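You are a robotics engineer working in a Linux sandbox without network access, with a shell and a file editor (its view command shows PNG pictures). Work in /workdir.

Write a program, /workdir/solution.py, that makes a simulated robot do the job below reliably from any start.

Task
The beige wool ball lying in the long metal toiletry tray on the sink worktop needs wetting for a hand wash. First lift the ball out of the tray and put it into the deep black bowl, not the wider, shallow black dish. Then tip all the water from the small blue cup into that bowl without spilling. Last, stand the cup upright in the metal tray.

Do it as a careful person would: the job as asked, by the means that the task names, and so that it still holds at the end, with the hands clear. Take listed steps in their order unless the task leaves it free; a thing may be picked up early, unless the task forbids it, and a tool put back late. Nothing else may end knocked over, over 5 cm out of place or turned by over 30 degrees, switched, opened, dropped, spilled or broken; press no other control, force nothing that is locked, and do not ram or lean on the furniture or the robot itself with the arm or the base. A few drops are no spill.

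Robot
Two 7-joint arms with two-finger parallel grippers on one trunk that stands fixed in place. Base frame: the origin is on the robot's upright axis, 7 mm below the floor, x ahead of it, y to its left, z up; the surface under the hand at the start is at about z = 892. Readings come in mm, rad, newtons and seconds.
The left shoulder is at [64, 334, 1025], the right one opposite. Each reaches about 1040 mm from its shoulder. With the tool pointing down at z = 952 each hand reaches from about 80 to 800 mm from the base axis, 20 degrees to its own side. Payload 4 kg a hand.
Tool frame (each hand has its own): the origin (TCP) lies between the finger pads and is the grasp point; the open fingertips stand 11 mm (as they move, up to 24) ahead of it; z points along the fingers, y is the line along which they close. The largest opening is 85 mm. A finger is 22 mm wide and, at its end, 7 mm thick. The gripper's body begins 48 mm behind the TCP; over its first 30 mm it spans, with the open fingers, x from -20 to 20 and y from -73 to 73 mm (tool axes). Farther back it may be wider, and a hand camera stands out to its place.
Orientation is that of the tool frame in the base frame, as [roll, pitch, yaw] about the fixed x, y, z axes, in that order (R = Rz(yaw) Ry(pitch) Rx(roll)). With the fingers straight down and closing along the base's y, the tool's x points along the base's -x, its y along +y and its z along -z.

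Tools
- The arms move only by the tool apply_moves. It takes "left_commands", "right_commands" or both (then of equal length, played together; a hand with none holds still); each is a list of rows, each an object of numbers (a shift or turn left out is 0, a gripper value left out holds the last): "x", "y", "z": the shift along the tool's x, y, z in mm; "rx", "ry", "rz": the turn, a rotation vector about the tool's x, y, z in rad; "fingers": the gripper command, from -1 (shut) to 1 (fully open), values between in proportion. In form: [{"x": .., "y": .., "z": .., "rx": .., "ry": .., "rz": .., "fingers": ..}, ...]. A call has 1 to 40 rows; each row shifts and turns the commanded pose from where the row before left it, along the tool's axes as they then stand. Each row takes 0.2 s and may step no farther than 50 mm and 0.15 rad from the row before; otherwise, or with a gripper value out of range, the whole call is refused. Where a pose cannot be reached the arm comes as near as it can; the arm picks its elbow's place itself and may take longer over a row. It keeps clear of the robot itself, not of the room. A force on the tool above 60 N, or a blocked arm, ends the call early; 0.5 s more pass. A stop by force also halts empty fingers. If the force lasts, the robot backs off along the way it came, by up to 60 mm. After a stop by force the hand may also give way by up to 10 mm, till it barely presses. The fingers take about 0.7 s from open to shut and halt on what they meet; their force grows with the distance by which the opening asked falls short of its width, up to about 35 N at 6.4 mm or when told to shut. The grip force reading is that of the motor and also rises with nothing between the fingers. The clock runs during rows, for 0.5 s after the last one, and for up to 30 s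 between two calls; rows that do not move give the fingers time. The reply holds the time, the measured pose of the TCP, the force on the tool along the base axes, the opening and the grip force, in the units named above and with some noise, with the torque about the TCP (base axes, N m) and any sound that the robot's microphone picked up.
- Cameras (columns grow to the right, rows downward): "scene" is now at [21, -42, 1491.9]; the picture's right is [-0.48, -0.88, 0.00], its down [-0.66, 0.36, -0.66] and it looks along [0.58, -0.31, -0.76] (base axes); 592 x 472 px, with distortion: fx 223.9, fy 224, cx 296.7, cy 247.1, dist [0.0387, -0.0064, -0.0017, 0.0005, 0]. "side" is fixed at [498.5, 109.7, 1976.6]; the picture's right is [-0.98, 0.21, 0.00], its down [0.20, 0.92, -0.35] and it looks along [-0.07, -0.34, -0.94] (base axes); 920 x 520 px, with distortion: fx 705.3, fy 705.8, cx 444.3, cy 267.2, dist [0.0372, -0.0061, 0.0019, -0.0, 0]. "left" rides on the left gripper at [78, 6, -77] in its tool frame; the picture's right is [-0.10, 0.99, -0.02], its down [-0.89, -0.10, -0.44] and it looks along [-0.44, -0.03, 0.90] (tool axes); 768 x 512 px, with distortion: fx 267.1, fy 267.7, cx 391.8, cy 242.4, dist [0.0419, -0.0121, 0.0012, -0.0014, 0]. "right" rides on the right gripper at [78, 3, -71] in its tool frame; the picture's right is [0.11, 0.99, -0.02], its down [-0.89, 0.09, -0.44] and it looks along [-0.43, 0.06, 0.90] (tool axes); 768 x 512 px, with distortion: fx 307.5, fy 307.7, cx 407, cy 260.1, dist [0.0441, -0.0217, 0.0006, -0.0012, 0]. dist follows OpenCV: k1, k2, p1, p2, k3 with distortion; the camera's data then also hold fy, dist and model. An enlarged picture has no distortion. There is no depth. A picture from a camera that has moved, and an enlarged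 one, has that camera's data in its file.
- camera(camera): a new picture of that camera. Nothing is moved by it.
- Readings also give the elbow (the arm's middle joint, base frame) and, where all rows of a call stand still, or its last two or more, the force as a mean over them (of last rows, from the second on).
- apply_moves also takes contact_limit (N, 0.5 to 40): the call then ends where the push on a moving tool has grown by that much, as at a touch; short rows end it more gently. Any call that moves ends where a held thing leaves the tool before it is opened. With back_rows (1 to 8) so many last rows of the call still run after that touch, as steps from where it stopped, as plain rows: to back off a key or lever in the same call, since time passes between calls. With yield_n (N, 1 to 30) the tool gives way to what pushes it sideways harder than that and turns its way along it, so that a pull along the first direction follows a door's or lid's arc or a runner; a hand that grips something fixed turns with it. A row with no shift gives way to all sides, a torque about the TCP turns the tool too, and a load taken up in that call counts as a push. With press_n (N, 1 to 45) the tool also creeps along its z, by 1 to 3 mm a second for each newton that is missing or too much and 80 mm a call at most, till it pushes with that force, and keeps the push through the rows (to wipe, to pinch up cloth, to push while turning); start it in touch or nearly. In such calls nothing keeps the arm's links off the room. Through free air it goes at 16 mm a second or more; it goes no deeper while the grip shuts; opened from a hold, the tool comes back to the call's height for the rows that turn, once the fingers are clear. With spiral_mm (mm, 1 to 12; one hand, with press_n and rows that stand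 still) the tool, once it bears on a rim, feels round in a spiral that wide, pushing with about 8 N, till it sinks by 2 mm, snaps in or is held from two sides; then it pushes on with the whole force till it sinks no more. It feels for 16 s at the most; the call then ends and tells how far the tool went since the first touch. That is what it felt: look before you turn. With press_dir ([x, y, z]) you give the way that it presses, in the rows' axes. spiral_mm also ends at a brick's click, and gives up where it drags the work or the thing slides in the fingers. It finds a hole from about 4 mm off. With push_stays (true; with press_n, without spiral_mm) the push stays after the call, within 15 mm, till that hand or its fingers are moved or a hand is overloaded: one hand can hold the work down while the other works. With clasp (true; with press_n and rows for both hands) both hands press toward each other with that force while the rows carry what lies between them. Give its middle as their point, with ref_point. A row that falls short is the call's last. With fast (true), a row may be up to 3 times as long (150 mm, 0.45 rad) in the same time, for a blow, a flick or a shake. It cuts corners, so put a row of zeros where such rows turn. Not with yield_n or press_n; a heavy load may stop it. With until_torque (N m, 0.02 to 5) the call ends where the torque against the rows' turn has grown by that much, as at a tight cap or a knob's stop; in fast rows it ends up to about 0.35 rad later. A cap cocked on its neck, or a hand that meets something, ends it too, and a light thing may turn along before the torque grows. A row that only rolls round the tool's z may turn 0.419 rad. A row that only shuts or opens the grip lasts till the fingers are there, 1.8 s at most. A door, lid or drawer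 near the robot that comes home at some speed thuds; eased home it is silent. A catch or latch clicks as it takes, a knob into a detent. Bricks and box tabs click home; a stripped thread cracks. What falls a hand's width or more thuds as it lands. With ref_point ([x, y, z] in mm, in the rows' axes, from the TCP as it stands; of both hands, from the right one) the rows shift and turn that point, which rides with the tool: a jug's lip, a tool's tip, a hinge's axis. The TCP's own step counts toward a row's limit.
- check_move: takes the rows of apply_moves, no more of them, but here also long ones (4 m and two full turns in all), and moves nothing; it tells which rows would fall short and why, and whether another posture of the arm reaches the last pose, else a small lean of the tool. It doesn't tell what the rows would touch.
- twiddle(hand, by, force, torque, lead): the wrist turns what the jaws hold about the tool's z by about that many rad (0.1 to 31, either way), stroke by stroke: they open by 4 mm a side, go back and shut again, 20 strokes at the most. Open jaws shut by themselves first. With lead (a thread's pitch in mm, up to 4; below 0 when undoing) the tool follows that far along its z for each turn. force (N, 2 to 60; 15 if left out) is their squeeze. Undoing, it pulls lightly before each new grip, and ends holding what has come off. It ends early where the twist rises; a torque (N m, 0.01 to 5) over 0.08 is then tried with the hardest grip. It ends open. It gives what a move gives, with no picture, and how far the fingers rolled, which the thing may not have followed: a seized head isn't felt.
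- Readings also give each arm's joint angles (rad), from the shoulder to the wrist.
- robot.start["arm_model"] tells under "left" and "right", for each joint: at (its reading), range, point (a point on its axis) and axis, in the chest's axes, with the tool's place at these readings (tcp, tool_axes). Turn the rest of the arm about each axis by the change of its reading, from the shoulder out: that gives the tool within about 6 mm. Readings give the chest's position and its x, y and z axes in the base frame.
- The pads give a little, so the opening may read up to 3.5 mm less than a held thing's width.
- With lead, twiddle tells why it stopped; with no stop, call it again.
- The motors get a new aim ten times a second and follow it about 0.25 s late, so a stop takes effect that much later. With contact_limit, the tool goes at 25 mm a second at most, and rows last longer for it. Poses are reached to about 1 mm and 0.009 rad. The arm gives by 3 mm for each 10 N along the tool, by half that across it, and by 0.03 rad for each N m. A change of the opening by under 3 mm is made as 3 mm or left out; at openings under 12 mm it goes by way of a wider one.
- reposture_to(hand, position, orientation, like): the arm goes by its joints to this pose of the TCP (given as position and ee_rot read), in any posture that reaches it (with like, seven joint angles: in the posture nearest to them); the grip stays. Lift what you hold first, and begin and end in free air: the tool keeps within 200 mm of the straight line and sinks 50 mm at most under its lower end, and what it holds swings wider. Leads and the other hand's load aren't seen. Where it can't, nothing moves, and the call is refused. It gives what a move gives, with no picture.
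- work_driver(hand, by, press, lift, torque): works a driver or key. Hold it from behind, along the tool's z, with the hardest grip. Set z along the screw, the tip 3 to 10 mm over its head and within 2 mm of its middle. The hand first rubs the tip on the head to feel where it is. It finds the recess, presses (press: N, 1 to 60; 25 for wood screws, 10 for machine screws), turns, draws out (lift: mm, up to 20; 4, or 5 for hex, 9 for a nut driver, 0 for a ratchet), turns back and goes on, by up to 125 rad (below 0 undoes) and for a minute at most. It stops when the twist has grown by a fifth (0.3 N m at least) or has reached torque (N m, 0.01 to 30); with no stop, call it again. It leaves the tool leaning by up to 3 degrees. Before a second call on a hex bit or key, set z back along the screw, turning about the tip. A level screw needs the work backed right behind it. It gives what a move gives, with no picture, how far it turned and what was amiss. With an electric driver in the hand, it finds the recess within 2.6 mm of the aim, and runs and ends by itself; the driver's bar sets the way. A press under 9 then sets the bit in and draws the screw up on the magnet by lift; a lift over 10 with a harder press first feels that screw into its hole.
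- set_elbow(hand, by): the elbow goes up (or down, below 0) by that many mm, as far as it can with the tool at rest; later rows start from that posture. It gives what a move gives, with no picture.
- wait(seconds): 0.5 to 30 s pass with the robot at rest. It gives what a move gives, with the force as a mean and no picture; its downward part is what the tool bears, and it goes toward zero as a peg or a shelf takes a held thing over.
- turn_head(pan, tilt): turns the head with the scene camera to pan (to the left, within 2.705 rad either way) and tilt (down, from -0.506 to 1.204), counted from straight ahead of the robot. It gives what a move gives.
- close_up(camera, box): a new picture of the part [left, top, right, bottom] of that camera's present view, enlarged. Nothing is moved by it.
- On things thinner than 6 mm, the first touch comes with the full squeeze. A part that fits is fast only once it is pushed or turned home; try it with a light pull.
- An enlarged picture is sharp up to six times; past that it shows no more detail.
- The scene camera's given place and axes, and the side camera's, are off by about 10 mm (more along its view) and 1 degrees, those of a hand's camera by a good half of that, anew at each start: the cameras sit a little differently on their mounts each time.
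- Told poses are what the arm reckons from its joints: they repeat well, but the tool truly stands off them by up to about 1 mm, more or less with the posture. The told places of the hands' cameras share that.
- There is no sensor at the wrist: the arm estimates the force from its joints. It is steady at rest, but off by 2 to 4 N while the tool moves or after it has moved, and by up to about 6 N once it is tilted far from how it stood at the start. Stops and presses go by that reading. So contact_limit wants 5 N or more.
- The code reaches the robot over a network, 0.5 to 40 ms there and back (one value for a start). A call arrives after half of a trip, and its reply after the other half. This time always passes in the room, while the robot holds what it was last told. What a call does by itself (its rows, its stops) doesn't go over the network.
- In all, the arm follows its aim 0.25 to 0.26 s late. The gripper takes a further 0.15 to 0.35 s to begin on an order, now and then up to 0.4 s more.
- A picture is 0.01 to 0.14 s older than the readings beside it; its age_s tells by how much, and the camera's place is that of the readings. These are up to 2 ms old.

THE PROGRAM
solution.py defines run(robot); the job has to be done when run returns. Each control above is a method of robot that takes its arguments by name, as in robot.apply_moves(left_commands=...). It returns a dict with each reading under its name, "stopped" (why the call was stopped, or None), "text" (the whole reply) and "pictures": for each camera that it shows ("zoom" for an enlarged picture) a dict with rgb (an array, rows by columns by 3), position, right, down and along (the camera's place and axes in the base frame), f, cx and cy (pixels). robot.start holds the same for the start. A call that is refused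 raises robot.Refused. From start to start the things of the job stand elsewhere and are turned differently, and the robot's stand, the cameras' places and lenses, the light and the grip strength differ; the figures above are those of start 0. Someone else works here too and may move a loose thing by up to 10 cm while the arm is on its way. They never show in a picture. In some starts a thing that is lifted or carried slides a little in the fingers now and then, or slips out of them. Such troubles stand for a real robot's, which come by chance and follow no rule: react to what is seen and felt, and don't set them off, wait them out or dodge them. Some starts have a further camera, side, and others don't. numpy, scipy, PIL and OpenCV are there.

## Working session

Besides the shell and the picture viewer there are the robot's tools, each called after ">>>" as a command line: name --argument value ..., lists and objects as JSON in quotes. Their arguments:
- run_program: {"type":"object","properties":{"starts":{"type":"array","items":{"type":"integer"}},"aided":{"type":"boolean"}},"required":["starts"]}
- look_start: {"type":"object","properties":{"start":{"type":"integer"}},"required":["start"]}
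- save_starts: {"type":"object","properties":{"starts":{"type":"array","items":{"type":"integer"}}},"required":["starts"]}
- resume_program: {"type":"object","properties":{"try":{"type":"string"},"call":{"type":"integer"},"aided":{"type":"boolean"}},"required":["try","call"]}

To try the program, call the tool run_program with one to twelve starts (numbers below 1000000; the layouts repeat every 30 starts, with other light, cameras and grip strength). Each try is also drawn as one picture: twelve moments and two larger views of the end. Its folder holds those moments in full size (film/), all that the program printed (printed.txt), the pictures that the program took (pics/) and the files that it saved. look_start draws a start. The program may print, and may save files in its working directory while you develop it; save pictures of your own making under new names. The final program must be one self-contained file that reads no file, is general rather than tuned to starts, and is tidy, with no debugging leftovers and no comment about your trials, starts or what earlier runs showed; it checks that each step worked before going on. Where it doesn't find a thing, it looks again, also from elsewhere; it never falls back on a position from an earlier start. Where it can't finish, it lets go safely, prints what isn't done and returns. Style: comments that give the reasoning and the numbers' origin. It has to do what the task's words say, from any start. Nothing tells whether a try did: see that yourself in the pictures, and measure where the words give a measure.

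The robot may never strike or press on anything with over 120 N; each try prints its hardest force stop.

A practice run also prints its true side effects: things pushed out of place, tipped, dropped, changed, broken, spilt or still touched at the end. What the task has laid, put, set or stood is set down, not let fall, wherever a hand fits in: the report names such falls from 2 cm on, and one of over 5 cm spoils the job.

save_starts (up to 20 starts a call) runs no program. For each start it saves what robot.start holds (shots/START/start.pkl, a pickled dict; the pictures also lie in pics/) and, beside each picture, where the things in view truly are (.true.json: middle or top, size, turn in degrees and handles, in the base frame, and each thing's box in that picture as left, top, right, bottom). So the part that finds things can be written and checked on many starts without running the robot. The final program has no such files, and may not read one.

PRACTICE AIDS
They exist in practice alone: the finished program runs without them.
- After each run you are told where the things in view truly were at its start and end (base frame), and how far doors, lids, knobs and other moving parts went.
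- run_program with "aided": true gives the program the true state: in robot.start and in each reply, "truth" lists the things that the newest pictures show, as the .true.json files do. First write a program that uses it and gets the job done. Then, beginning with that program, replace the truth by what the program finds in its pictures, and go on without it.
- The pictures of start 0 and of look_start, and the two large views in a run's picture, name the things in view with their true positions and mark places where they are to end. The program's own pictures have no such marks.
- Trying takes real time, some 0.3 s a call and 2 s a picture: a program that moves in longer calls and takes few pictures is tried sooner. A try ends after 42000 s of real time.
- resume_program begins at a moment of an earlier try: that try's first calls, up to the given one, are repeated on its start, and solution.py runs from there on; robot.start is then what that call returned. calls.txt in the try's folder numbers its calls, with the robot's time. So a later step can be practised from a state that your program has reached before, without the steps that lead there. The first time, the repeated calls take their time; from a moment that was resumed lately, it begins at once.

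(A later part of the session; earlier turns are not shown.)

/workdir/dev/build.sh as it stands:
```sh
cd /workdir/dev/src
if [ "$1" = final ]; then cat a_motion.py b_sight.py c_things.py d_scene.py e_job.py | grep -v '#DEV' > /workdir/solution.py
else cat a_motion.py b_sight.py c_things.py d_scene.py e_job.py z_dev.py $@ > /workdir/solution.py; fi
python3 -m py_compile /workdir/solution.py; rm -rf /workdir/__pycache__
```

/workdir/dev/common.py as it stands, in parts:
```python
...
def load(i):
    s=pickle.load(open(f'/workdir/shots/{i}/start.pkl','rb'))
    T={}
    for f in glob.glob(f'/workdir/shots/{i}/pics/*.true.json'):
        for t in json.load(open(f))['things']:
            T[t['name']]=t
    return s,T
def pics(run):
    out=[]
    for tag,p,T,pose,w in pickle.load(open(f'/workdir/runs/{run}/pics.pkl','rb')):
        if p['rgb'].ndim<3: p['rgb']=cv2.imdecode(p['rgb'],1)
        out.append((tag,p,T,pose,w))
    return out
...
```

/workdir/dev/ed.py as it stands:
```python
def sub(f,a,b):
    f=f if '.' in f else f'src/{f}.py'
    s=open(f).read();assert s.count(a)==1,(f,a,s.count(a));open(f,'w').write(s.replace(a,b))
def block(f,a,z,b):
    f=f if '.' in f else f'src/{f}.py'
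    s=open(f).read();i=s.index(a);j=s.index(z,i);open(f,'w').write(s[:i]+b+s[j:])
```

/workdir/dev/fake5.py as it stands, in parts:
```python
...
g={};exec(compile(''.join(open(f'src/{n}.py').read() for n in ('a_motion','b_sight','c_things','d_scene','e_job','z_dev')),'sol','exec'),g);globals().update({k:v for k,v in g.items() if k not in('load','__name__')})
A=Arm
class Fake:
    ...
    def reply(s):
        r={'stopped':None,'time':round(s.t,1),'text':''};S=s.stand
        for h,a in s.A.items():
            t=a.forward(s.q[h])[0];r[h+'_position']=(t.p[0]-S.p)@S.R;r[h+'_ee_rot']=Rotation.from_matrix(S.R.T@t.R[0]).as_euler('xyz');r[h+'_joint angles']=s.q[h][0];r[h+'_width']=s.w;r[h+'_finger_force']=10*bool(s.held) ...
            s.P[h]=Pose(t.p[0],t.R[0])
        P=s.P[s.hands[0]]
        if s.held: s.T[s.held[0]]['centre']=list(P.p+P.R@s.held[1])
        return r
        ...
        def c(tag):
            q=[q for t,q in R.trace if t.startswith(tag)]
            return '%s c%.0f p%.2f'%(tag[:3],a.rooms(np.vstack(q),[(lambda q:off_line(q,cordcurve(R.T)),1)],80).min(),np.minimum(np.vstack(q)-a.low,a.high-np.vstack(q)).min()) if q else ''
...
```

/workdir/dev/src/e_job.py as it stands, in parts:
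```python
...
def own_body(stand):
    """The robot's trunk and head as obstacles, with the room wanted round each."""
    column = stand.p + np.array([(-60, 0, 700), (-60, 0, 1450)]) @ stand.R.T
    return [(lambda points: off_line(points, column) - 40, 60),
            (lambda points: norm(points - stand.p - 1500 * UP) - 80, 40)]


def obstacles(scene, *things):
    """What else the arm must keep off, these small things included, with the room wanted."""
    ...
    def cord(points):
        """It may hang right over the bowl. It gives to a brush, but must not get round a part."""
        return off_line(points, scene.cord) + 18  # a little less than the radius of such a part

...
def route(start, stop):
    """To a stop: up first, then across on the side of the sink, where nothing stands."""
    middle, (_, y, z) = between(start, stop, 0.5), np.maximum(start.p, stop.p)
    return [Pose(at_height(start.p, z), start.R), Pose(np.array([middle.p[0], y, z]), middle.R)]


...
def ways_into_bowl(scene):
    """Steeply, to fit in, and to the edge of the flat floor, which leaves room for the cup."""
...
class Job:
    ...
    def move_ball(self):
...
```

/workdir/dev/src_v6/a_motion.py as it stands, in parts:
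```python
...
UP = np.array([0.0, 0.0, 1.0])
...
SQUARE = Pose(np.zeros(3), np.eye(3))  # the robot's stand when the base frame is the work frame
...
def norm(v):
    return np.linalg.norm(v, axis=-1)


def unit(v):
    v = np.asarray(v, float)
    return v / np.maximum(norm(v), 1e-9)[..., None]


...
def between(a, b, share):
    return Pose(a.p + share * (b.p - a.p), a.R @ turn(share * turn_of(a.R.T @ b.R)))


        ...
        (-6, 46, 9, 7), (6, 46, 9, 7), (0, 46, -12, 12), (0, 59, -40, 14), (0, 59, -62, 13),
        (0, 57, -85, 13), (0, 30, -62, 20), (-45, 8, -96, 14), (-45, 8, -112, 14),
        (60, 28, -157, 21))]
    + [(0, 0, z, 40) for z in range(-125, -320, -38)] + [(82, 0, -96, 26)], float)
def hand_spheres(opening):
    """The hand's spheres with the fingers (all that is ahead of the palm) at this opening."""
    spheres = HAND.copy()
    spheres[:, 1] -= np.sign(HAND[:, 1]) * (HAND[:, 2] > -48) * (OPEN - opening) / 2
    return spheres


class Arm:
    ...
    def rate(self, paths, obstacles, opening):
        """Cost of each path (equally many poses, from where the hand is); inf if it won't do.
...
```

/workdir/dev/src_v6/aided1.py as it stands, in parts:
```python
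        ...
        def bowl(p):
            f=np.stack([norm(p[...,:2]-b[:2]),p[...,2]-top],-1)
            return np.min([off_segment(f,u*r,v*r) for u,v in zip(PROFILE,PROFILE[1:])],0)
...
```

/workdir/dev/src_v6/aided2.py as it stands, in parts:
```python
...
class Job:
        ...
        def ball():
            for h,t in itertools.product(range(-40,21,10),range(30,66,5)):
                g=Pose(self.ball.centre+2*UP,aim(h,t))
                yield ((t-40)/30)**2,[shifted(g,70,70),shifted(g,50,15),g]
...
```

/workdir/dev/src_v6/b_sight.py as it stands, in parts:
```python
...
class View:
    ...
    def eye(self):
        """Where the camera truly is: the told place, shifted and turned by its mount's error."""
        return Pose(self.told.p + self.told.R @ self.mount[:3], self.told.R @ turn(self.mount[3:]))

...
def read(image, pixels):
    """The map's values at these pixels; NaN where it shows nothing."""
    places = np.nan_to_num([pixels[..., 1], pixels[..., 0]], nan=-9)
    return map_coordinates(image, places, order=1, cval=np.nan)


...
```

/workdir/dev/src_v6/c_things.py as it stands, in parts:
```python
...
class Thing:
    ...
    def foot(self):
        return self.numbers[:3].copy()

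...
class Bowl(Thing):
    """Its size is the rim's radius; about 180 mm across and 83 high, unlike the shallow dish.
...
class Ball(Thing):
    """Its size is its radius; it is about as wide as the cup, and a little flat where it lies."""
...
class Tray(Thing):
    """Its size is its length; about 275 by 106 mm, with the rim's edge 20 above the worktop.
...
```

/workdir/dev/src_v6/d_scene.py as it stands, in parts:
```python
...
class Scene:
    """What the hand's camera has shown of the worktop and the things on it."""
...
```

```bash
cd /workdir/dev; cat > q8.py <<'E'
from common import *
import sys,re
for d in sorted(glob.glob('/workdir/runs/0[3-9]*')):
    if not os.path.exists(d+'/pics.pkl'): continue
    P=pickle.load(open(d+'/pics.pkl','rb'))
    C=[(q[0],np.array(q[2]['hair dryer cord']['centre'])) for q in P if 'hair dryer cord' in q[2]]
    if not C: continue
    m=[np.linalg.norm(c-C[0][1]) for _,c in C]
    L=[l for l in open(d+'/log.txt').read().split('\n') if 'plan' in l and ('/288' in l or '/96' in l)] if os.path.exists(d+'/log.txt') else []
    L=[l for l in L if '/288' in l]
    if not L: continue
    k=int(re.search(r'#(\d+)',L[-1]).group(1));room=re.search(r'room \[(.*?)\]',L[-1]).group(1).split()
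    if float(room[3])>40 and max(m)<20: continue
    print(d[14:].ljust(14),'max',int(max(m)),'last',int(m[-1]),[t for (t,_),x in zip(C,m) if x>30][:1],'head',-120+15*(k//36),'tilt',(22,30,36)[k%36//12],'side',(-60,-30,0,30)[k%12//3],'roll',20*(k%3),'room',room[3])
E
python3 q8.py; cat fake5.py
```

```text
031_start61    max 0 last 0 [] head -105 tilt 36 side 0 roll 20 room 37.
031_start63    max 0 last 0 [] head -105 tilt 30 side 0 roll 40 room 34.
031_start66    max 0 last 0 [] head -90 tilt 30 side 0 roll 40 room 32.
031_start72    max 0 last 0 [] head -105 tilt 36 side 0 roll 40 room 30.
031_start78    max 0 last 0 [] head -90 tilt 36 side 0 roll 20 room 40.
034_start91    max 0 last 0 [] head -105 tilt 36 side 0 roll 20 room 37.
034_start93    max 0 last 0 [] head -90 tilt 30 side 0 roll 40 room 31.
036_start42    max 0 last 0 [] head -105 tilt 30 side 0 roll 40 room 29.
040_start3     max 0 last 0 [] head -90 tilt 30 side 0 roll 40 room 31.
040_start303   max 0 last 0 [] head -90 tilt 22 side 30 roll 40 room 33.
040_start36    max 0 last 0 [] head -75 tilt 30 side 0 roll 40 room 24.
040_start6     max 0 last 0 [] head -75 tilt 30 side 0 roll 40 room 25.
046_start3     max 0 last 0 [] head -90 tilt 22 side -30 roll 40 room 27.
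046_start6     max 0 last 0 [] head -75 tilt 22 side -30 roll 40 room 21.
048_start6     max 0 last 0 [] head -75 tilt 30 side 0 roll 40 room 23.
049_start331   max 0 last 0 [] head -105 tilt 36 side 0 roll 20 room 37.
056_start603   max 0 last 0 [] head -90 tilt 30 side 0 roll 40 room 31.
057_start603   max 0 last 0 [] head -90 tilt 30 side 0 roll 40 room 31.
067_start20    max 144 last 133 ['pour.check_hold'] head -90 tilt 36 side 0 roll 40 room 11.
067_start23    max 0 last 0 [] head -90 tilt 36 side 0 roll 40 room 26.
068_start12    max 0 last 0 [] head -105 tilt 36 side 0 roll 40 room 30.
068_start20    max 228 last 61 ['move_ball'] head -60 tilt 36 side 0 roll 40 room 12.
068_start50    max 12 last 12 [] head -90 tilt 36 side 0 roll 40 room 10.
068_start52    max 0 last 0 [] head -90 tilt 36 side 0 roll 20 room 25.
068_start6     max 0 last 0 [] head -75 tilt 30 side 0 roll 40 room 25.
068_start80    max 0 last 0 [] head -105 tilt 30 side 0 roll 40 room 18.
"""offline planner with work frame; args: start[:heading,dx,dy] moves the whole room"""
import sys,copy,time
from common import *
g={};exec(compile(''.join(open(f'src/{n}.py').read() for n in ('a_motion','b_sight','c_things','d_scene','e_job','z_dev')),'sol','exec'),g);globals().update({k:v for k,v in g.items() if k not in('load','__name__')})
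A=Arm
class Fake:
    class Refused(Exception):pass
    def __init__(s,i):
        st,T=load(i);s.start=st
        s.hands,s.stand=find_stand(View(st['pictures']['scene']));S=s.stand
        if 'hair dryer cord' not in T: T['hair dryer cord']=json.load(open('cord27.json'))
        for t in T.values():
            for k in ('centre','corners'):
                if k in t: t[k]=(S.p+np.array(t[k])@S.R.T).tolist()
            if 'yaw' in t: t['yaw']+=heading_of(S.R[:,0])
        s.T=T;s.A={h:A(s,h,S) for h in s.hands};s.q={h:np.array([st[h+'_joint angles']]) for h in s.A};s.P={h:s.A[h].pose for h in s.A};s.w=85.;s.t=0;s.held=None;s.trace=[]
    def reply(s):
        r={'stopped':None,'time':round(s.t,1),'text':''};S=s.stand
        for h,a in s.A.items():
            t=a.forward(s.q[h])[0];r[h+'_position']=(t.p[0]-S.p)@S.R;r[h+'_ee_rot']=Rotation.from_matrix(S.R.T@t.R[0]).as_euler('xyz');r[h+'_joint angles']=s.q[h][0];r[h+'_width']=s.w;r[h+'_finger_force']=10*bool(s.held);r[h+'_contact_force']=[0,0,0]
            s.P[h]=Pose(t.p[0],t.R[0])
        P=s.P[s.hands[0]]
        if s.held: s.T[s.held[0]]['centre']=list(P.p+P.R@s.held[1])
        return r
    def apply_moves(s,left_commands=None,right_commands=None,**k):
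        h,rows=('left',left_commands) if left_commands else ('right',right_commands);P=s.P[h];qs=[]
        for r in rows:
            P=Pose(P.p+P.R@[r.get(a,0) for a in 'xyz'],P.R@turn([r.get('r'+a,0) for a in 'xyz']))
            s.q[h]=s.A[h].inverse(s.q[h],P,3);s.t+=.2;qs.append(s.q[h][0])
            if 'fingers' in r:
                s.w=(r['fingers']+1)*42.5;s.held=None
                for n in (BALL,CUP):
                    rel=P.R.T@(s.T[n]['centre']-P.p)
                    if norm(rel)<20 and s.w<s.T[n]['size'][1]:
                        s.held=(n,rel)
                        if n==CUP:s.w=s.T[n]['size'][1]
        s.t+=.5
        if h==s.hands[0]:
            st=[f.name for f in traceback.extract_stack()];s.trace.append(('.'.join(st[len(st)-st[::-1].index('insist'):][:2]),np.array(qs)))
        return s.reply()
    def reposture_to(s,hand,position,orientation,like): s.q[hand]=np.array([like]);return s.reply()
    def set_elbow(s,hand,by):
        a=s.A[hand];q=s.q[hand]
        for k in range(8):
            c=a.inverse(q+np.array([[0,0,d,0,0,0,0] for d in (0,-.15,.15)]),s.P[hand],5);i=a.forward(c)[1][:,3,2].argmax();q=c[[i]]
            if i==0:break
        s.q[hand]=q;return s.reply()
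    def camera(s,camera): return s.start
def true(T,n):
    t=T[n];c=t['centre'];s=t['size'];z=t['foot_top_z'][0]
    if n==BALL: return np.array([c[0],c[1],T[BOWL]['foot_top_z'][0]+3.5,s[0]/2])
    if n==TRAY: return np.array([c[0],c[1],z,s[1],(t['yaw']+90)%180])
    return np.array([c[0],c[1],z,np.mean(s[:2])/2])
def take_in(s,v):
    for c in (Cup,Bowl,Ball,Tray): setattr(s,c.NAME,c(true(R.T,NAMES[c.NAME]),[]))
    s.top=s.bowl.foot[2];s.cord=cordcurve(R.T)
def track(s,t,v,reach=0): t.numbers=true(R.T,NAMES[t.NAME])
def check_hold(s):
    if s.load is s.scene.cup: s.looks_of_cup.append(len(s.looks_of_cup));s.load.numbers[:3]=0
Scene.seek=lambda s,t,v,reach=0:t;Scene.take_in=take_in;Scene.track=track;Scene.adjust=lambda s:0;Job.look=lambda *a,**k:None;Job.check_hold=check_hold;g['cord_on_left']=lambda v:0
_fit=Thing.fitted.__func__;_ch=Thing.checked
Thing.fitted=classmethod(lambda c,v,n,*a,**k:_fit(c,v,n,*a,**k) if v[0] else c(n,[]));Thing.checked=lambda s,b=0:_ch(s,b) if s.views else s
_f=A.follow
def follow(s,path,pace=40,touch=None):
    if touch==6: _f(s,[shifted(path[0],up=15)],pace);return True
    return _f(s,path,pace,touch)
A.follow=follow
_c=A.choose
def choose(s,options,obs,opening=85):
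    p=_c(s,options,obs,opening)
    if len(obs)>2 and len(p) in (5,6,30):
        s.rate([p],obs+[(lambda q:off_line(q,cordcurve(R.T)),1)],opening);r=s.debug[0][:,0]
        OUT.append(f"h{heading_of(p[2].R[:,2]):4.0f} n{LOG[-1].split()[3].split('/')[0]:>3} b{r[0]:3.0f} c{r[-1]:3.0f} p{s.debug[1][0]:.2f}"+(str(INFO[tuple(p[-2].p)])+' span %.0f'%span(p[4],p[-2]) if len(p)>20 else ''))
    return p
A.choose=choose
if __name__=='__main__':
    for i in map(int,sys.argv[1:]):
        R=Fake(i);LOG.clear();OUT=[];g['print']=lambda *a:a[0].startswith('All') or OUT.append(a[0]);run(R);a=R.A[R.hands[0]]
        def c(tag):
            q=[q for t,q in R.trace if t.startswith(tag)]
            return '%s c%.0f p%.2f'%(tag[:3],a.rooms(np.vstack(q),[(lambda q:off_line(q,cordcurve(R.T)),1)],80).min(),np.minimum(np.vstack(q)-a.low,a.high-np.vstack(q)).min()) if q else ''
        q=[q for t,q in R.trace if t=='pour.follow'][-1];B=Bowl(true(R.T,BOWL),[]);P=a.forward(q)[0];up=P.R@P.R[-1][2]
        ring=np.vstack([true(R.T,CUP)[3]*circle(12)+z*UP for z in (-21,10)])@P.R[-1]+(0,0,5);k=np.argmax(up[:,2]>0)
        OUT.append('out b%.0f cup%.0f c%.0f up@%.0f'%(*a.rooms(q,[(B.distance,1)],68).min(1),B.distance(P.p[:,None]+ring@P.R.swapaxes(1,2)).min(),*a.rooms(q,[(lambda q:off_line(q,cordcurve(R.T)),1)],68).min(1),B.size-norm((P.p[k]-B.foot)[:2])))
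        print('%3d'%i,R.hands[0][0],int(R.stand is not SQUARE),' | '.join(OUT+[c('survey'),c('stand_cup.release')]))
```

```bash
cd /workdir/dev; cat > q9.py <<'E'
from fake5 import *
import fake5,re
for r,k in (('068_start20',176),('068_start50',104),('067_start20',104),('068_start80',56),('068_start6',128)):
    P=pickle.load(open(f'/workdir/runs/{r}/pics.pkl','rb'));T=P[9][2]
    S=Scene();S.bowl=Bowl(P[10][7]['bowl'],[]);S.ball=Ball(P[9][7]['ball'],[]);S.top=S.bowl.foot[2]
    n=np.array(re.search(r'cord \[(.*?)\]',open(f'/workdir/runs/{r}/log.txt').read()).group(1).split(),float)
    h=np.linspace(0,500,251);cord=((h[:,None]/200-1)**np.arange(3))@n.reshape(3,2)@np.eye(2,3)+(S.top+h[:,None])*UP
    w=list(ways_into_bowl(S))[k][1];print(r,k)
    H=hand_spheres(2*S.ball.size+10)
    for a,b in zip(w,w[1:]):
        for s in (0,.33,.66,1):
            p=between(a,b,s);c=(cord-p.p)@p.R;d=norm(c[:,None]-H[:,:3])-H[:,3];i,j=np.unravel_index(d.argmin(),d.shape)
            ic=d[:,-1].argmin()
            print('  ',s,'gap %.0f'%d.min(),'sphere',H[j],'cord',c[i].round(),'| cam gap %.0f'%d[:,-1].min(),c[ic].round(),'dir',unit(c[ic+1]-c[ic]).round(2))
E
python3 q9.py; ls ../runs/068_start20/film
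```

```text
068_start20 176
   0 gap 31 sphere [ 6.   45.51  9.    7.  ] cord [26. 53. 41.] | cam gap 73 [121. -12.  -6.] dir [ 0.77 -0.5  -0.4 ]
   0.33 gap 3 sphere [ 6.   45.51  9.    7.  ] cord [11. 54.  8.] | cam gap 46 [114.  15. -33.] dir [ 0.88 -0.3  -0.38]
   0.66 gap 2 sphere [  0.    45.51 -12.    12.  ] cord [ -2.  52. -24.] | cam gap 31 [ 98.  40. -59.] dir [ 0.93 -0.09 -0.34]
   1 gap -4 sphere [  0.  59. -62.  13.] cord [  2.  50. -62.] | cam gap 35 [ 78.  60. -85.] dir [ 0.94  0.14 -0.31]
   0 gap -4 sphere [  0.  59. -62.  13.] cord [  2.  50. -62.] | cam gap 35 [ 78.  60. -85.] dir [ 0.94  0.14 -0.31]
   0.33 gap -0 sphere [  0.  57. -85.  13.] cord [  4.  46. -81.] | cam gap 30 [  71.   54. -103.] dir [ 0.93  0.13 -0.33]
   0.66 gap 8 sphere [  0.  57. -85.  13.] cord [ -3.  40. -96.] | cam gap 31 [  66.   48. -122.] dir [ 0.93  0.12 -0.36]
   1 gap -4 sphere [   0.    0. -125.   40.] cord [  -1.   34. -116.] | cam gap 38 [  58.   41. -140.] dir [ 0.92  0.11 -0.38]
   0 gap -4 sphere [   0.    0. -125.   40.] cord [  -1.   34. -116.] | cam gap 38 [  58.   41. -140.] dir [ 0.92  0.11 -0.38]
   0.33 gap -5 sphere [   0.    0. -125.   40.] cord [  -3.   35. -123.] | cam gap 44 [  57.   41. -147.] dir [ 0.92  0.11 -0.38]
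   0.66 gap -7 sphere [  60.   28. -157.   21.] cord [  60.   42. -156.] | cam gap 50 [  53.   41. -153.] dir [ 0.92  0.11 -0.38]
   1 gap -6 sphere [  60.   28. -157.   21.] cord [  56.   42. -162.] | cam gap 56 [  51.   41. -160.] dir [ 0.92  0.11 -0.38]
068_start50 104
   0 gap 67 sphere [ 6.   45.54  9.    7.  ] cord [65. 58. 51.] | cam gap 71 [132. -25. -17.] dir [ 0.54 -0.63 -0.55]
   0.33 gap 35 sphere [ 6.   45.54  9.    7.  ] cord [37. 71. 23.] | cam gap 42 [125.   5. -44.] dir [ 0.7  -0.48 -0.54]
   0.66 gap 19 sphere [  0.    45.54 -12.    12.  ] cord [13. 73. -8.] | cam gap 26 [110.  33. -68.] dir [ 0.81 -0.3  -0.51]
   1 gap -3 sphere [  0.    58.54 -40.    14.  ] cord [ -0.  68. -45.] | cam gap 31 [ 89.  56. -93.] dir [ 0.87 -0.09 -0.48]
   0 gap -3 sphere [  0.    58.54 -40.    14.  ] cord [ -0.  68. -45.] | cam gap 31 [ 89.  56. -93.] dir [ 0.87 -0.09 -0.48]
   0.33 gap -7 sphere [  0.  59. -62.  13.] cord [ -0.  65. -63.] | cam gap 28 [  81.   53. -109.] dir [ 0.86 -0.11 -0.5 ]
   0.66 gap -8 sphere [  0.  57. -85.  13.] cord [  3.  60. -83.] | cam gap 31 [  72.   48. -124.] dir [ 0.85 -0.12 -0.52]
   1 gap -0 sphere [  0.  57. -85.  13.] cord [ -6.  56. -96.] | cam gap 38 [  62.   43. -139.] dir [ 0.83 -0.14 -0.53]
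   0 gap -0 sphere [  0.  57. -85.  13.] cord [ -6.  56. -96.] | cam gap 38 [  62.   43. -139.] dir [ 0.83 -0.14 -0.53]
   0.33 gap -3 sphere [  60.   28. -157.   21.] cord [  67.   43. -150.] | cam gap 44 [  58.   45. -144.] dir [ 0.83 -0.14 -0.53]
   0.66 gap -4 sphere [  60.   28. -157.   21.] cord [  63.   44. -155.] | cam gap 50 [  57.   46. -151.] dir [ 0.83 -0.15 -0.53]
   1 gap -3 sphere [  60.   28. -157.   21.] cord [  60.   46. -160.] | cam gap 56 [  53.   47. -156.] dir [ 0.83 -0.15 -0.53]
067_start20 104
   0 gap 65 sphere [ 6.  45.4  9.   7. ] cord [64. 59. 50.] | cam gap 70 [131. -24. -18.] dir [ 0.55 -0.63 -0.55]
   0.33 gap 35 sphere [ 6.  45.4  9.   7. ] cord [36. 71. 23.] | cam gap 41 [124.   6. -44.] dir [ 0.7  -0.47 -0.54]
   0.66 gap 18 sphere [  0.   45.4 -12.   12. ] cord [ 14.  72. -10.] | cam gap 25 [111.  33. -70.] dir [ 0.81 -0.29 -0.51]
   1 gap -2 sphere [  0.   58.4 -40.   14. ] cord [ -2.  68. -46.] | cam gap 31 [ 90.  56. -95.] dir [ 0.87 -0.09 -0.48]
   0 gap -2 sphere [  0.   58.4 -40.   14. ] cord [ -2.  68. -46.] | cam gap 31 [ 90.  56. -95.] dir [ 0.87 -0.09 -0.48]
   0.33 gap -7 sphere [  0.  59. -62.  13.] cord [  0.  64. -65.] | cam gap 29 [  79.   53. -109.] dir [ 0.86 -0.1  -0.5 ]
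   0.66 gap -10 sphere [  0.  57. -85.  13.] cord [  2.  60. -84.] | cam gap 32 [  70.   48. -125.] dir [ 0.85 -0.12 -0.52]
   1 gap -1 sphere [  60.   28. -157.   21.] cord [  69.   42. -146.] | cam gap 39 [  60.   43. -140.] dir [ 0.83 -0.14 -0.53]
   0 gap -1 sphere [  60.   28. -157.   21.] cord [  69.   42. -146.] | cam gap 39 [  60.   43. -140.] dir [ 0.83 -0.14 -0.53]
   0.33 gap -4 sphere [  60.   28. -157.   21.] cord [  65.   43. -151.] | cam gap 45 [  59.   44. -146.] dir [ 0.83 -0.14 -0.53]
   0.66 gap -4 sphere [  60.   28. -157.   21.] cord [  64.   44. -157.] | cam gap 51 [  55.   46. -152.] dir [ 0.84 -0.14 -0.53]
   1 gap -3 sphere [  60.   28. -157.   21.] cord [  60.   46. -163.] | cam gap 57 [  51.   47. -157.] dir [ 0.84 -0.14 -0.53]
068_start80 56
   0 gap 9 sphere [ 82.   0. -96.  26.] cord [111.  -6. -79.] | cam gap 9 [111.  -6. -79.] dir [ 0.31 -0.55 -0.78]
   0.33 gap 3 sphere [ 82.   0. -96.  26.] cord [  98.   24. -101.] | cam gap 3 [  98.   24. -101.] dir [ 0.46 -0.45 -0.77]
   0.66 gap 16 sphere [  0.    58.34 -40.    14.  ] cord [ 15.  85. -39.] | cam gap 29 [  78.   49. -121.] dir [ 0.58 -0.32 -0.75]
   1 gap 9 sphere [  0.  57. -85.  13.] cord [  4.  78. -88.] | cam gap 59 [  50.   66. -139.] dir [ 0.66 -0.16 -0.73]
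   0 gap 9 sphere [  0.  57. -85.  13.] cord [  4.  78. -88.] | cam gap 59 [  50.   66. -139.] dir [ 0.66 -0.16 -0.73]
   0.33 gap 9 sphere [  60.   28. -157.   21.] cord [  52.   54. -171.] | cam gap 67 [  35.   59. -150.] dir [ 0.62 -0.2  -0.76]
   0.66 gap 15 sphere [   0.    0. -163.   40.] cord [  21.   51. -162.] | cam gap 77 [  18.   52. -158.] dir [ 0.58 -0.24 -0.78]
   1 gap -0 sphere [   0.    0. -201.   40.] cord [  22.   33. -197.] | cam gap 90 [   1.   43. -167.] dir [ 0.54 -0.28 -0.79]
   0 gap -0 sphere [   0.    0. -201.   40.] cord [  22.   33. -197.] | cam gap 90 [   1.   43. -167.] dir [ 0.54 -0.28 -0.79]
   0.33 gap 0 sphere [   0.    0. -201.   40.] cord [  20.   35. -201.] | cam gap 94 [  -2.   46. -169.] dir [ 0.54 -0.28 -0.79]
   0.66 gap 1 sphere [   0.    0. -201.   40.] cord [  16.   37. -203.] | cam gap 99 [  -5.   48. -171.] dir [ 0.54 -0.28 -0.79]
   1 gap 2 sphere [   0.    0. -201.   40.] cord [  13.   40. -205.] | cam gap 104 [  -7.   50. -176.] dir [ 0.54 -0.28 -0.79]
068_start6 128
   0 gap 42 sphere [ 82.   0. -96.  26.] cord [125.   2. -43.] | cam gap 42 [125.   2. -43.] dir [ 0.65 -0.59 -0.48]
   0.33 gap 26 sphere [ 82.   0. -96.  26.] cord [114.  31. -69.] | cam gap 26 [114.  31. -69.] dir [ 0.78 -0.42 -0.46]
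   0.66 gap 11 sphere [  0.    57.97 -40.    14.  ] cord [  2.  82. -48.] | cam gap 32 [ 97.  56. -94.] dir [ 0.87 -0.22 -0.44]
   1 gap 7 sphere [  0.  57. -85.  13.] cord [ -1.  77. -87.] | cam gap 54 [  72.   76. -118.] dir [ 0.92 -0.   -0.4 ]
   0 gap 7 sphere [  0.  57. -85.  13.] cord [ -1.  77. -87.] | cam gap 54 [  72.   76. -118.] dir [ 0.92 -0.   -0.4 ]
   0.33 gap 12 sphere [  0.  57. -85.  13.] cord [  -8.   70. -105.] | cam gap 56 [  63.   67. -140.] dir [ 0.89 -0.02 -0.45]
   0.66 gap 8 sphere [  60.   28. -157.   21.] cord [  59.   56. -163.] | cam gap 64 [  50.   56. -158.] dir [ 0.87 -0.04 -0.49]
   1 gap 7 sphere [   0.    0. -163.   40.] cord [   8.   46. -159.] | cam gap 77 [  35.   44. -176.] dir [ 0.84 -0.07 -0.53]
   0 gap 7 sphere [   0.    0. -163.   40.] cord [   8.   46. -159.] | cam gap 77 [  35.   44. -176.] dir [ 0.84 -0.07 -0.53]
   0.33 gap 8 sphere [   0.    0. -163.   40.] cord [   4.   47. -164.] | cam gap 83 [  31.   45. -181.] dir [ 0.84 -0.07 -0.53]
   0.66 gap 9 sphere [   0.    0. -163.   40.] cord [  -0.   48. -170.] | cam gap 89 [  29.   46. -188.] dir [ 0.84 -0.07 -0.53]
   1 gap 11 sphere [   0.    0. -163.   40.] cord [  -4.   49. -175.] | cam gap 96 [  25.   47. -193.] dir [ 0.85 -0.07 -0.53]
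00_0s.png
01_6s.png
02_18s.png
03_31s.png
04_53s.png
05_68s.png
06_74s.png
07_88s.png
08_100s.png
09_112s.png
10_118s.png
11_126s.png
```

```bash
cd /workdir/dev; cat > q10.py <<'E'
from fake5 import *
import fake5,re
H0=g['HAND'].copy()
def depth(w,cord):
    "how deep the cord lies in the palm's outline (y up to 70) when it passes z=-85"
    best=-50
    for a,b in zip(w,w[1:]):
        for s in np.linspace(0,1,25):
            p=between(a,b,s);c=(cord-p.p)@p.R;c=c[np.abs(c[:,0]).argmin()]
            if -98<c[2]<-72: best=max(best,70-c[1])
    return best
for r in sys.argv[1:]:
    P=pickle.load(open(f'/workdir/runs/{r}/pics.pkl','rb'));L=open(f'/workdir/runs/{r}/log.txt').read()
    n0=np.array(re.search(r'cord \[(.*?)\]',L).group(1).split(),float)
    R=Fake(int(r.split('start')[1])%30);fake5.R=R;arm=R.A['right']
    q=np.array(re.findall(r'@ app r \d+ [\d.]+ \[(.*?)\]',L.split('\n9 move_ball.approach')[0])[-1].split(),float);R.q['right']=q[None];arm.reply=R.reply()
    for extra in ([],[(0,45,-76,20)],[(0,45,-73,25)]):
        g['HAND']=np.vstack([H0]+[[(x,s*y,z,rr)] for x,y,z,rr in extra for s in (-1,1)]);rng=np.random.default_rng(1);out=[]
        for t in range(10):
            S=Scene();S.bowl=Bowl(P[10][7]['bowl'],[]);S.ball=Ball(P[9][7]['ball'],[]);S.tray=Tray(P[9][7]['tray'],[]);S.top=S.bowl.foot[2]
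            n=n0+np.r_[rng.normal(0,6,2),0,0,0,0]*(t>0)
            h=np.linspace(0,500,251);cord=((h[:,None]/200-1)**np.arange(3))@n.reshape(3,2)@np.eye(2,3)+(S.top+h[:,None])*UP;S.cord=cord[::50]
            W=list(ways_into_bowl(S));c=arm.rate([route(arm.pose,w[0])+w for _,w in W],obstacles(S)+own_body(SQUARE),2*S.ball.size+10)+[e for e,_ in W];k=c.argmin()
            out.append('%d/%d/%d:%.0f'%(-120+15*(k//36),(-60,-30,0,30)[k%12//3],20*(k%3),depth(W[k][1],cord)) if np.isfinite(c[k]) else 'none')
        print(r,extra,*out)
E
time python3 q10.py 068_start20 068_start50 068_start80 068_start6
```

```text
068_start20 [] -60/0/40:30 -90/0/40:11 -90/0/20:23 -90/0/20:15 -60/0/40:32 -90/0/20:18 -90/0/40:10 -90/0/20:16 -90/0/40:13 -90/0/40:9
068_start20 [(0, 45, -76, 20)] -90/0/40:13 -90/0/40:11 -90/0/20:23 -90/0/20:15 -90/30/20:15 -90/0/20:18 -90/0/40:10 -90/0/20:16 -90/0/40:13 -90/0/40:9
068_start20 [(0, 45, -73, 25)] -90/0/40:13 -90/0/40:11 -90/0/40:18 -90/0/20:15 -90/30/20:15 -90/0/20:18 -90/0/40:10 -90/0/20:16 -90/0/40:13 -90/0/40:9
068_start50 [] -90/0/40:14 -90/0/40:11 -90/0/40:19 -90/0/40:13 -90/30/20:15 -60/0/40:31 -90/0/40:10 -60/0/40:29 -90/0/20:16 -90/0/40:10
068_start50 [(0, 45, -76, 20)] -90/0/40:14 -90/0/40:11 -90/0/40:19 -90/0/40:13 -90/30/20:15 -90/30/20:15 -90/0/40:10 -90/0/40:13 -90/0/20:16 -90/0/40:10
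068_start50 [(0, 45, -73, 25)] -90/0/40:14 -90/0/40:11 -90/30/20:18 -90/0/40:13 -90/30/20:15 -90/30/20:15 -90/0/40:10 -90/0/40:13 -90/0/20:16 -90/0/40:10
068_start80 [] -105/0/40:-5 -105/0/40:-3 -105/0/40:0 -105/0/40:-8 -105/0/40:-4 -105/0/40:-5 -105/0/40:-9 -105/0/40:-8 -105/0/40:-5 -105/0/40:-9
068_start80 [(0, 45, -76, 20)] -105/0/40:-5 -105/0/40:-3 -105/0/40:0 -105/0/40:-8 -105/0/40:-4 -105/0/40:-5 -105/0/40:-9 -105/0/40:-8 -105/0/40:-5 -105/0/40:-9
068_start80 [(0, 45, -73, 25)] -105/0/40:-5 -105/0/40:-3 -105/0/40:0 -105/0/40:-8 -105/0/40:-4 -105/0/40:-5 -105/0/40:-9 -105/0/40:-8 -105/0/40:-5 -105/0/40:-9
068_start6 [] -75/0/40:-4 -75/0/40:-6 -75/0/40:1 -90/0/40:-15 -75/0/40:-2 -90/0/40:-12 -75/0/40:-8 -90/0/40:-15 -75/0/40:-5 -75/0/40:-8
068_start6 [(0, 45, -76, 20)] -75/0/40:-4 -75/0/40:-6 -75/0/40:1 -90/0/40:-15 -75/0/40:-2 -90/0/40:-12 -75/0/40:-8 -90/0/40:-15 -75/0/40:-5 -75/0/40:-8
068_start6 [(0, 45, -73, 25)] -75/0/40:-4 -75/0/40:-6 -75/0/40:1 -90/0/40:-15 -75/0/40:-2 -90/0/40:-12 -75/0/40:-8 -90/0/40:-15 -75/0/40:-5 -75/0/40:-8
real	1m13.958s
user	1m13.728s
sys	0m0.356s
```

```bash
cd /workdir/dev; (OMP_NUM_THREADS=1 python3 fake5.py $(seq 0 29) > before.txt 2>&1 &) ; sleep 5
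python3 - <<'E'
from ed import *
sub('a_motion','''        (0, 57, -85, 13), (0, 30, -62, 20), (-45, 8, -96, 14), (-45, 8, -112, 14),
        (60, 28, -157, 21))]''','''        (0, 57, -85, 13), (0, 30, -62, 20), (0, 45, -76, 20), (-45, 8, -96, 14),
        (-45, 8, -112, 14), (60, 28, -157, 21))]''')
E
OMP_NUM_THREADS=1 python3 fake5.py $(seq 0 29) > after.txt 2>&1; sleep 10; wc -l before.txt after.txt; diff before.txt after.txt | cut -c1-420; head -3 after.txt | cut -c1-520
```

```text
   30 before.txt
   30 after.txt
   60 total
2c2
<   1 r 0 h -30 n 58 b206 c170 p0.78 | h-105 n181 b  9 c 20 p0.52 | h -90 n  9 b 46 c 81 p0.17 | h -75 n 60 b  8 c 20 p0.22[-8. 27. 32.] span 867 | h -40 n  9 b 81 c121 p0.45 | out b19 cup27 c61 up@38 | sur c170 p0.06 | sta c167 p0.93
---
>   1 r 0 h -30 n 58 b206 c170 p0.78 | h-105 n177 b  9 c 20 p0.52 | h -90 n  9 b 46 c 81 p0.17 | h -75 n 60 b  8 c 20 p0.22[-8. 27. 32.] span 867 | h -40 n  9 b 81 c121 p0.45 | out b19 cup27 c61 up@38 | sur c170 p0.06 | sta c167 p0.93
4c4
<   3 r 0 h -20 n 32 b183 c145 p0.53 | h -90 n129 b  6 c 21 p0.40 | h -60 n  9 b 48 c 52 p0.26 | h -75 n 74 b  7 c 23 p0.26[-5. 32. 27.] span 867 | h -25 n 10 b 81 c102 p0.33 | out b13 cup21 c58 up@34 | sur c185 p0.05 | sta c148 p0.79
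---
>   3 r 0 h -20 n 32 b183 c145 p0.53 | h -90 n129 b  6 c 21 p0.40 | h -60 n  9 b 48 c 52 p0.26 | h -75 n 72 b  7 c 23 p0.26[-5. 32. 27.] span 867 | h -25 n 10 b 81 c102 p0.33 | out b13 cup21 c58 up@34 | sur c185 p0.05 | sta c148 p0.79
7c7
<   6 r 0 h   0 n 20 b123 c 97 p0.43 | h -90 n 86 b  7 c 16 p0.14 | h -60 n  8 b 49 c 46 p0.11 | h -60 n 52 b  8 c  7 p0.26[-8. 31. 35.] span 867 | h -10 n  6 b 81 c 71 p0.37 | out b22 cup26 c34 up@40 | sur c150 p0.05 | sta c100 p0.60
---
>   6 r 0 h   0 n 20 b123 c 97 p0.43 | h -90 n 81 b  7 c 16 p0.14 | h -60 n  8 b 49 c 46 p0.11 | h -60 n 51 b  8 c  7 p0.26[-8. 31. 35.] span 867 | h -10 n  6 b 81 c 71 p0.37 | out b22 cup26 c34 up@40 | sur c150 p0.05 | sta c100 p0.60
13c13
<  12 r 0 h -20 n 48 b173 c123 p0.91 | h-105 n165 b  6 c 16 p0.32 | h -50 n  8 b 49 c 63 p0.23 | h -75 n 61 b  9 c 13 p0.27[-9. 29. 34.] span 867 | h -35 n  9 b 81 c107 p0.30 | out b23 cup29 c45 up@44 | sur c126 p0.06 | sta c116 p0.82
---
>  12 r 0 h -20 n 48 b173 c123 p0.91 | h-105 n165 b  6 c 16 p0.32 | h -50 n  8 b 49 c 63 p0.23 | h -75 n 60 b  9 c 13 p0.27[-9. 29. 34.] span 867 | h -35 n  9 b 81 c107 p0.30 | out b23 cup29 c45 up@44 | sur c126 p0.06 | sta c116 p0.82
21c21
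<  20 r 0 h -10 n 30 b118 c 97 p0.71 | h -90 n 87 b  7 c -4 p0.27 | h -50 n  6 b 50 c 67 p0.12 | h -75 n 54 b  7 c -1 p0.12[-6. 33. 28.] span 867 | h -25 n  9 b 81 c 89 p0.16 | out b18 cup22 c42 up@37 | sur c120 p0.06 | sta c89 p0.65
---
>  20 r 0 h -10 n 30 b118 c 97 p0.71 | h -90 n 85 b  7 c -4 p0.27 | h -50 n  6 b 50 c 67 p0.12 | h -75 n 47 b  7 c -1 p0.12[-6. 33. 28.] span 867 | h -25 n  9 b 81 c 89 p0.16 | out b18 cup22 c42 up@37 | sur c120 p0.06 | sta c89 p0.65
23,24c23,24
<  22 r 0 h   0 n 27 b108 c100 p0.55 | h -75 n147 b 14 c  4 p0.33 | h -40 n  8 b 50 c 78 p0.27 | h -60 n 73 b  9 c 10 p0.21[-5. 31. 29.] span 867 | h -15 n  8 b 81 c 96 p0.24 | out b22 cup26 c47 up@41 | sur c138 p0.06 | sta c96 p0.62
<  23 r 0 h -10 n 17 b126 c109 p0.33 | h -90 n 72 b  8 c  8 p0.18 | h -50 n  7 b 50 c 47 p0.17 | h -75 n 47 b  7 c 11 p0.14[-5. 33. 28.] span 867 | h -10 n  6 b 81 c 97 p0.20 | out b19 cup22 c44 up@37 | sur c181 p0.05 | sta c100 p0.50
---
>  22 r 0 h   0 n 27 b108 c100 p0.55 | h -75 n146 b 14 c  4 p0.33 | h -40 n  8 b 50 c 78 p0.27 | h -60 n 69 b  9 c 10 p0.21[-5. 31. 29.] span 867 | h -15 n  8 b 81 c 96 p0.24 | out b22 cup26 c47 up@41 | sur c138 p0.06 | sta c96 p0.62
>  23 r 0 h -10 n 17 b126 c109 p0.33 | h -90 n 72 b  8 c  8 p0.18 | h -50 n  7 b 50 c 47 p0.17 | h -75 n 45 b  7 c 11 p0.14[-5. 33. 28.] span 867 | h -10 n  6 b 81 c 97 p0.20 | out b19 cup22 c44 up@37 | sur c181 p0.05 | sta c100 p0.50
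  0 r 0 h -30 n 58 b170 c146 p0.78 | h-105 n216 b 10 c 89 p0.25 | h -70 n  4 b 17 c 46 p0.08 | h -45 n 60 b  9 c 55 p0.19[-17.  35.  30.] span 867 | h -40 n  9 b 60 c144 p0.42 | out b20 cup32 c125 up@45 | sur c145 p0.06 | sta c144 p0.87
  1 r 0 h -30 n 58 b206 c170 p0.78 | h-105 n177 b  9 c 20 p0.52 | h -90 n  9 b 46 c 81 p0.17 | h -75 n 60 b  8 c 20 p0.22[-8. 27. 32.] span 867 | h -40 n  9 b 81 c121 p0.45 | out b19 cup27 c61 up@38 | sur c170 p0.06 | sta c167 p0.93
  2 r 0 h -20 n 25 b 91 c116 p0.42 | h -60 n140 b 14 c134 p0.42 | h -50 n  8 b 48 c167 p0.33 | h -15 n 59 b 11 c106 p0.40[-21.  28.  35.] span 867 | h -15 n  7 b 43 c108 p0.45 | out b14 cup31 c123 up@53 | sur c172 p0.06 | sta c109 p0.86
```

```bash
cd /workdir/dev; bash build.sh final; cp -r src src_v7; cp /workdir/solution.py final_v7.py; awk 'length>100' /workdir/solution.py; grep -n -i -E 'dev|debug|truth|INFO|pickle|open\(' /workdir/solution.py; md5sum /workdir/solution.py
```

```text
d3ec079837509774c9628117f6152b91  /workdir/solution.py
```

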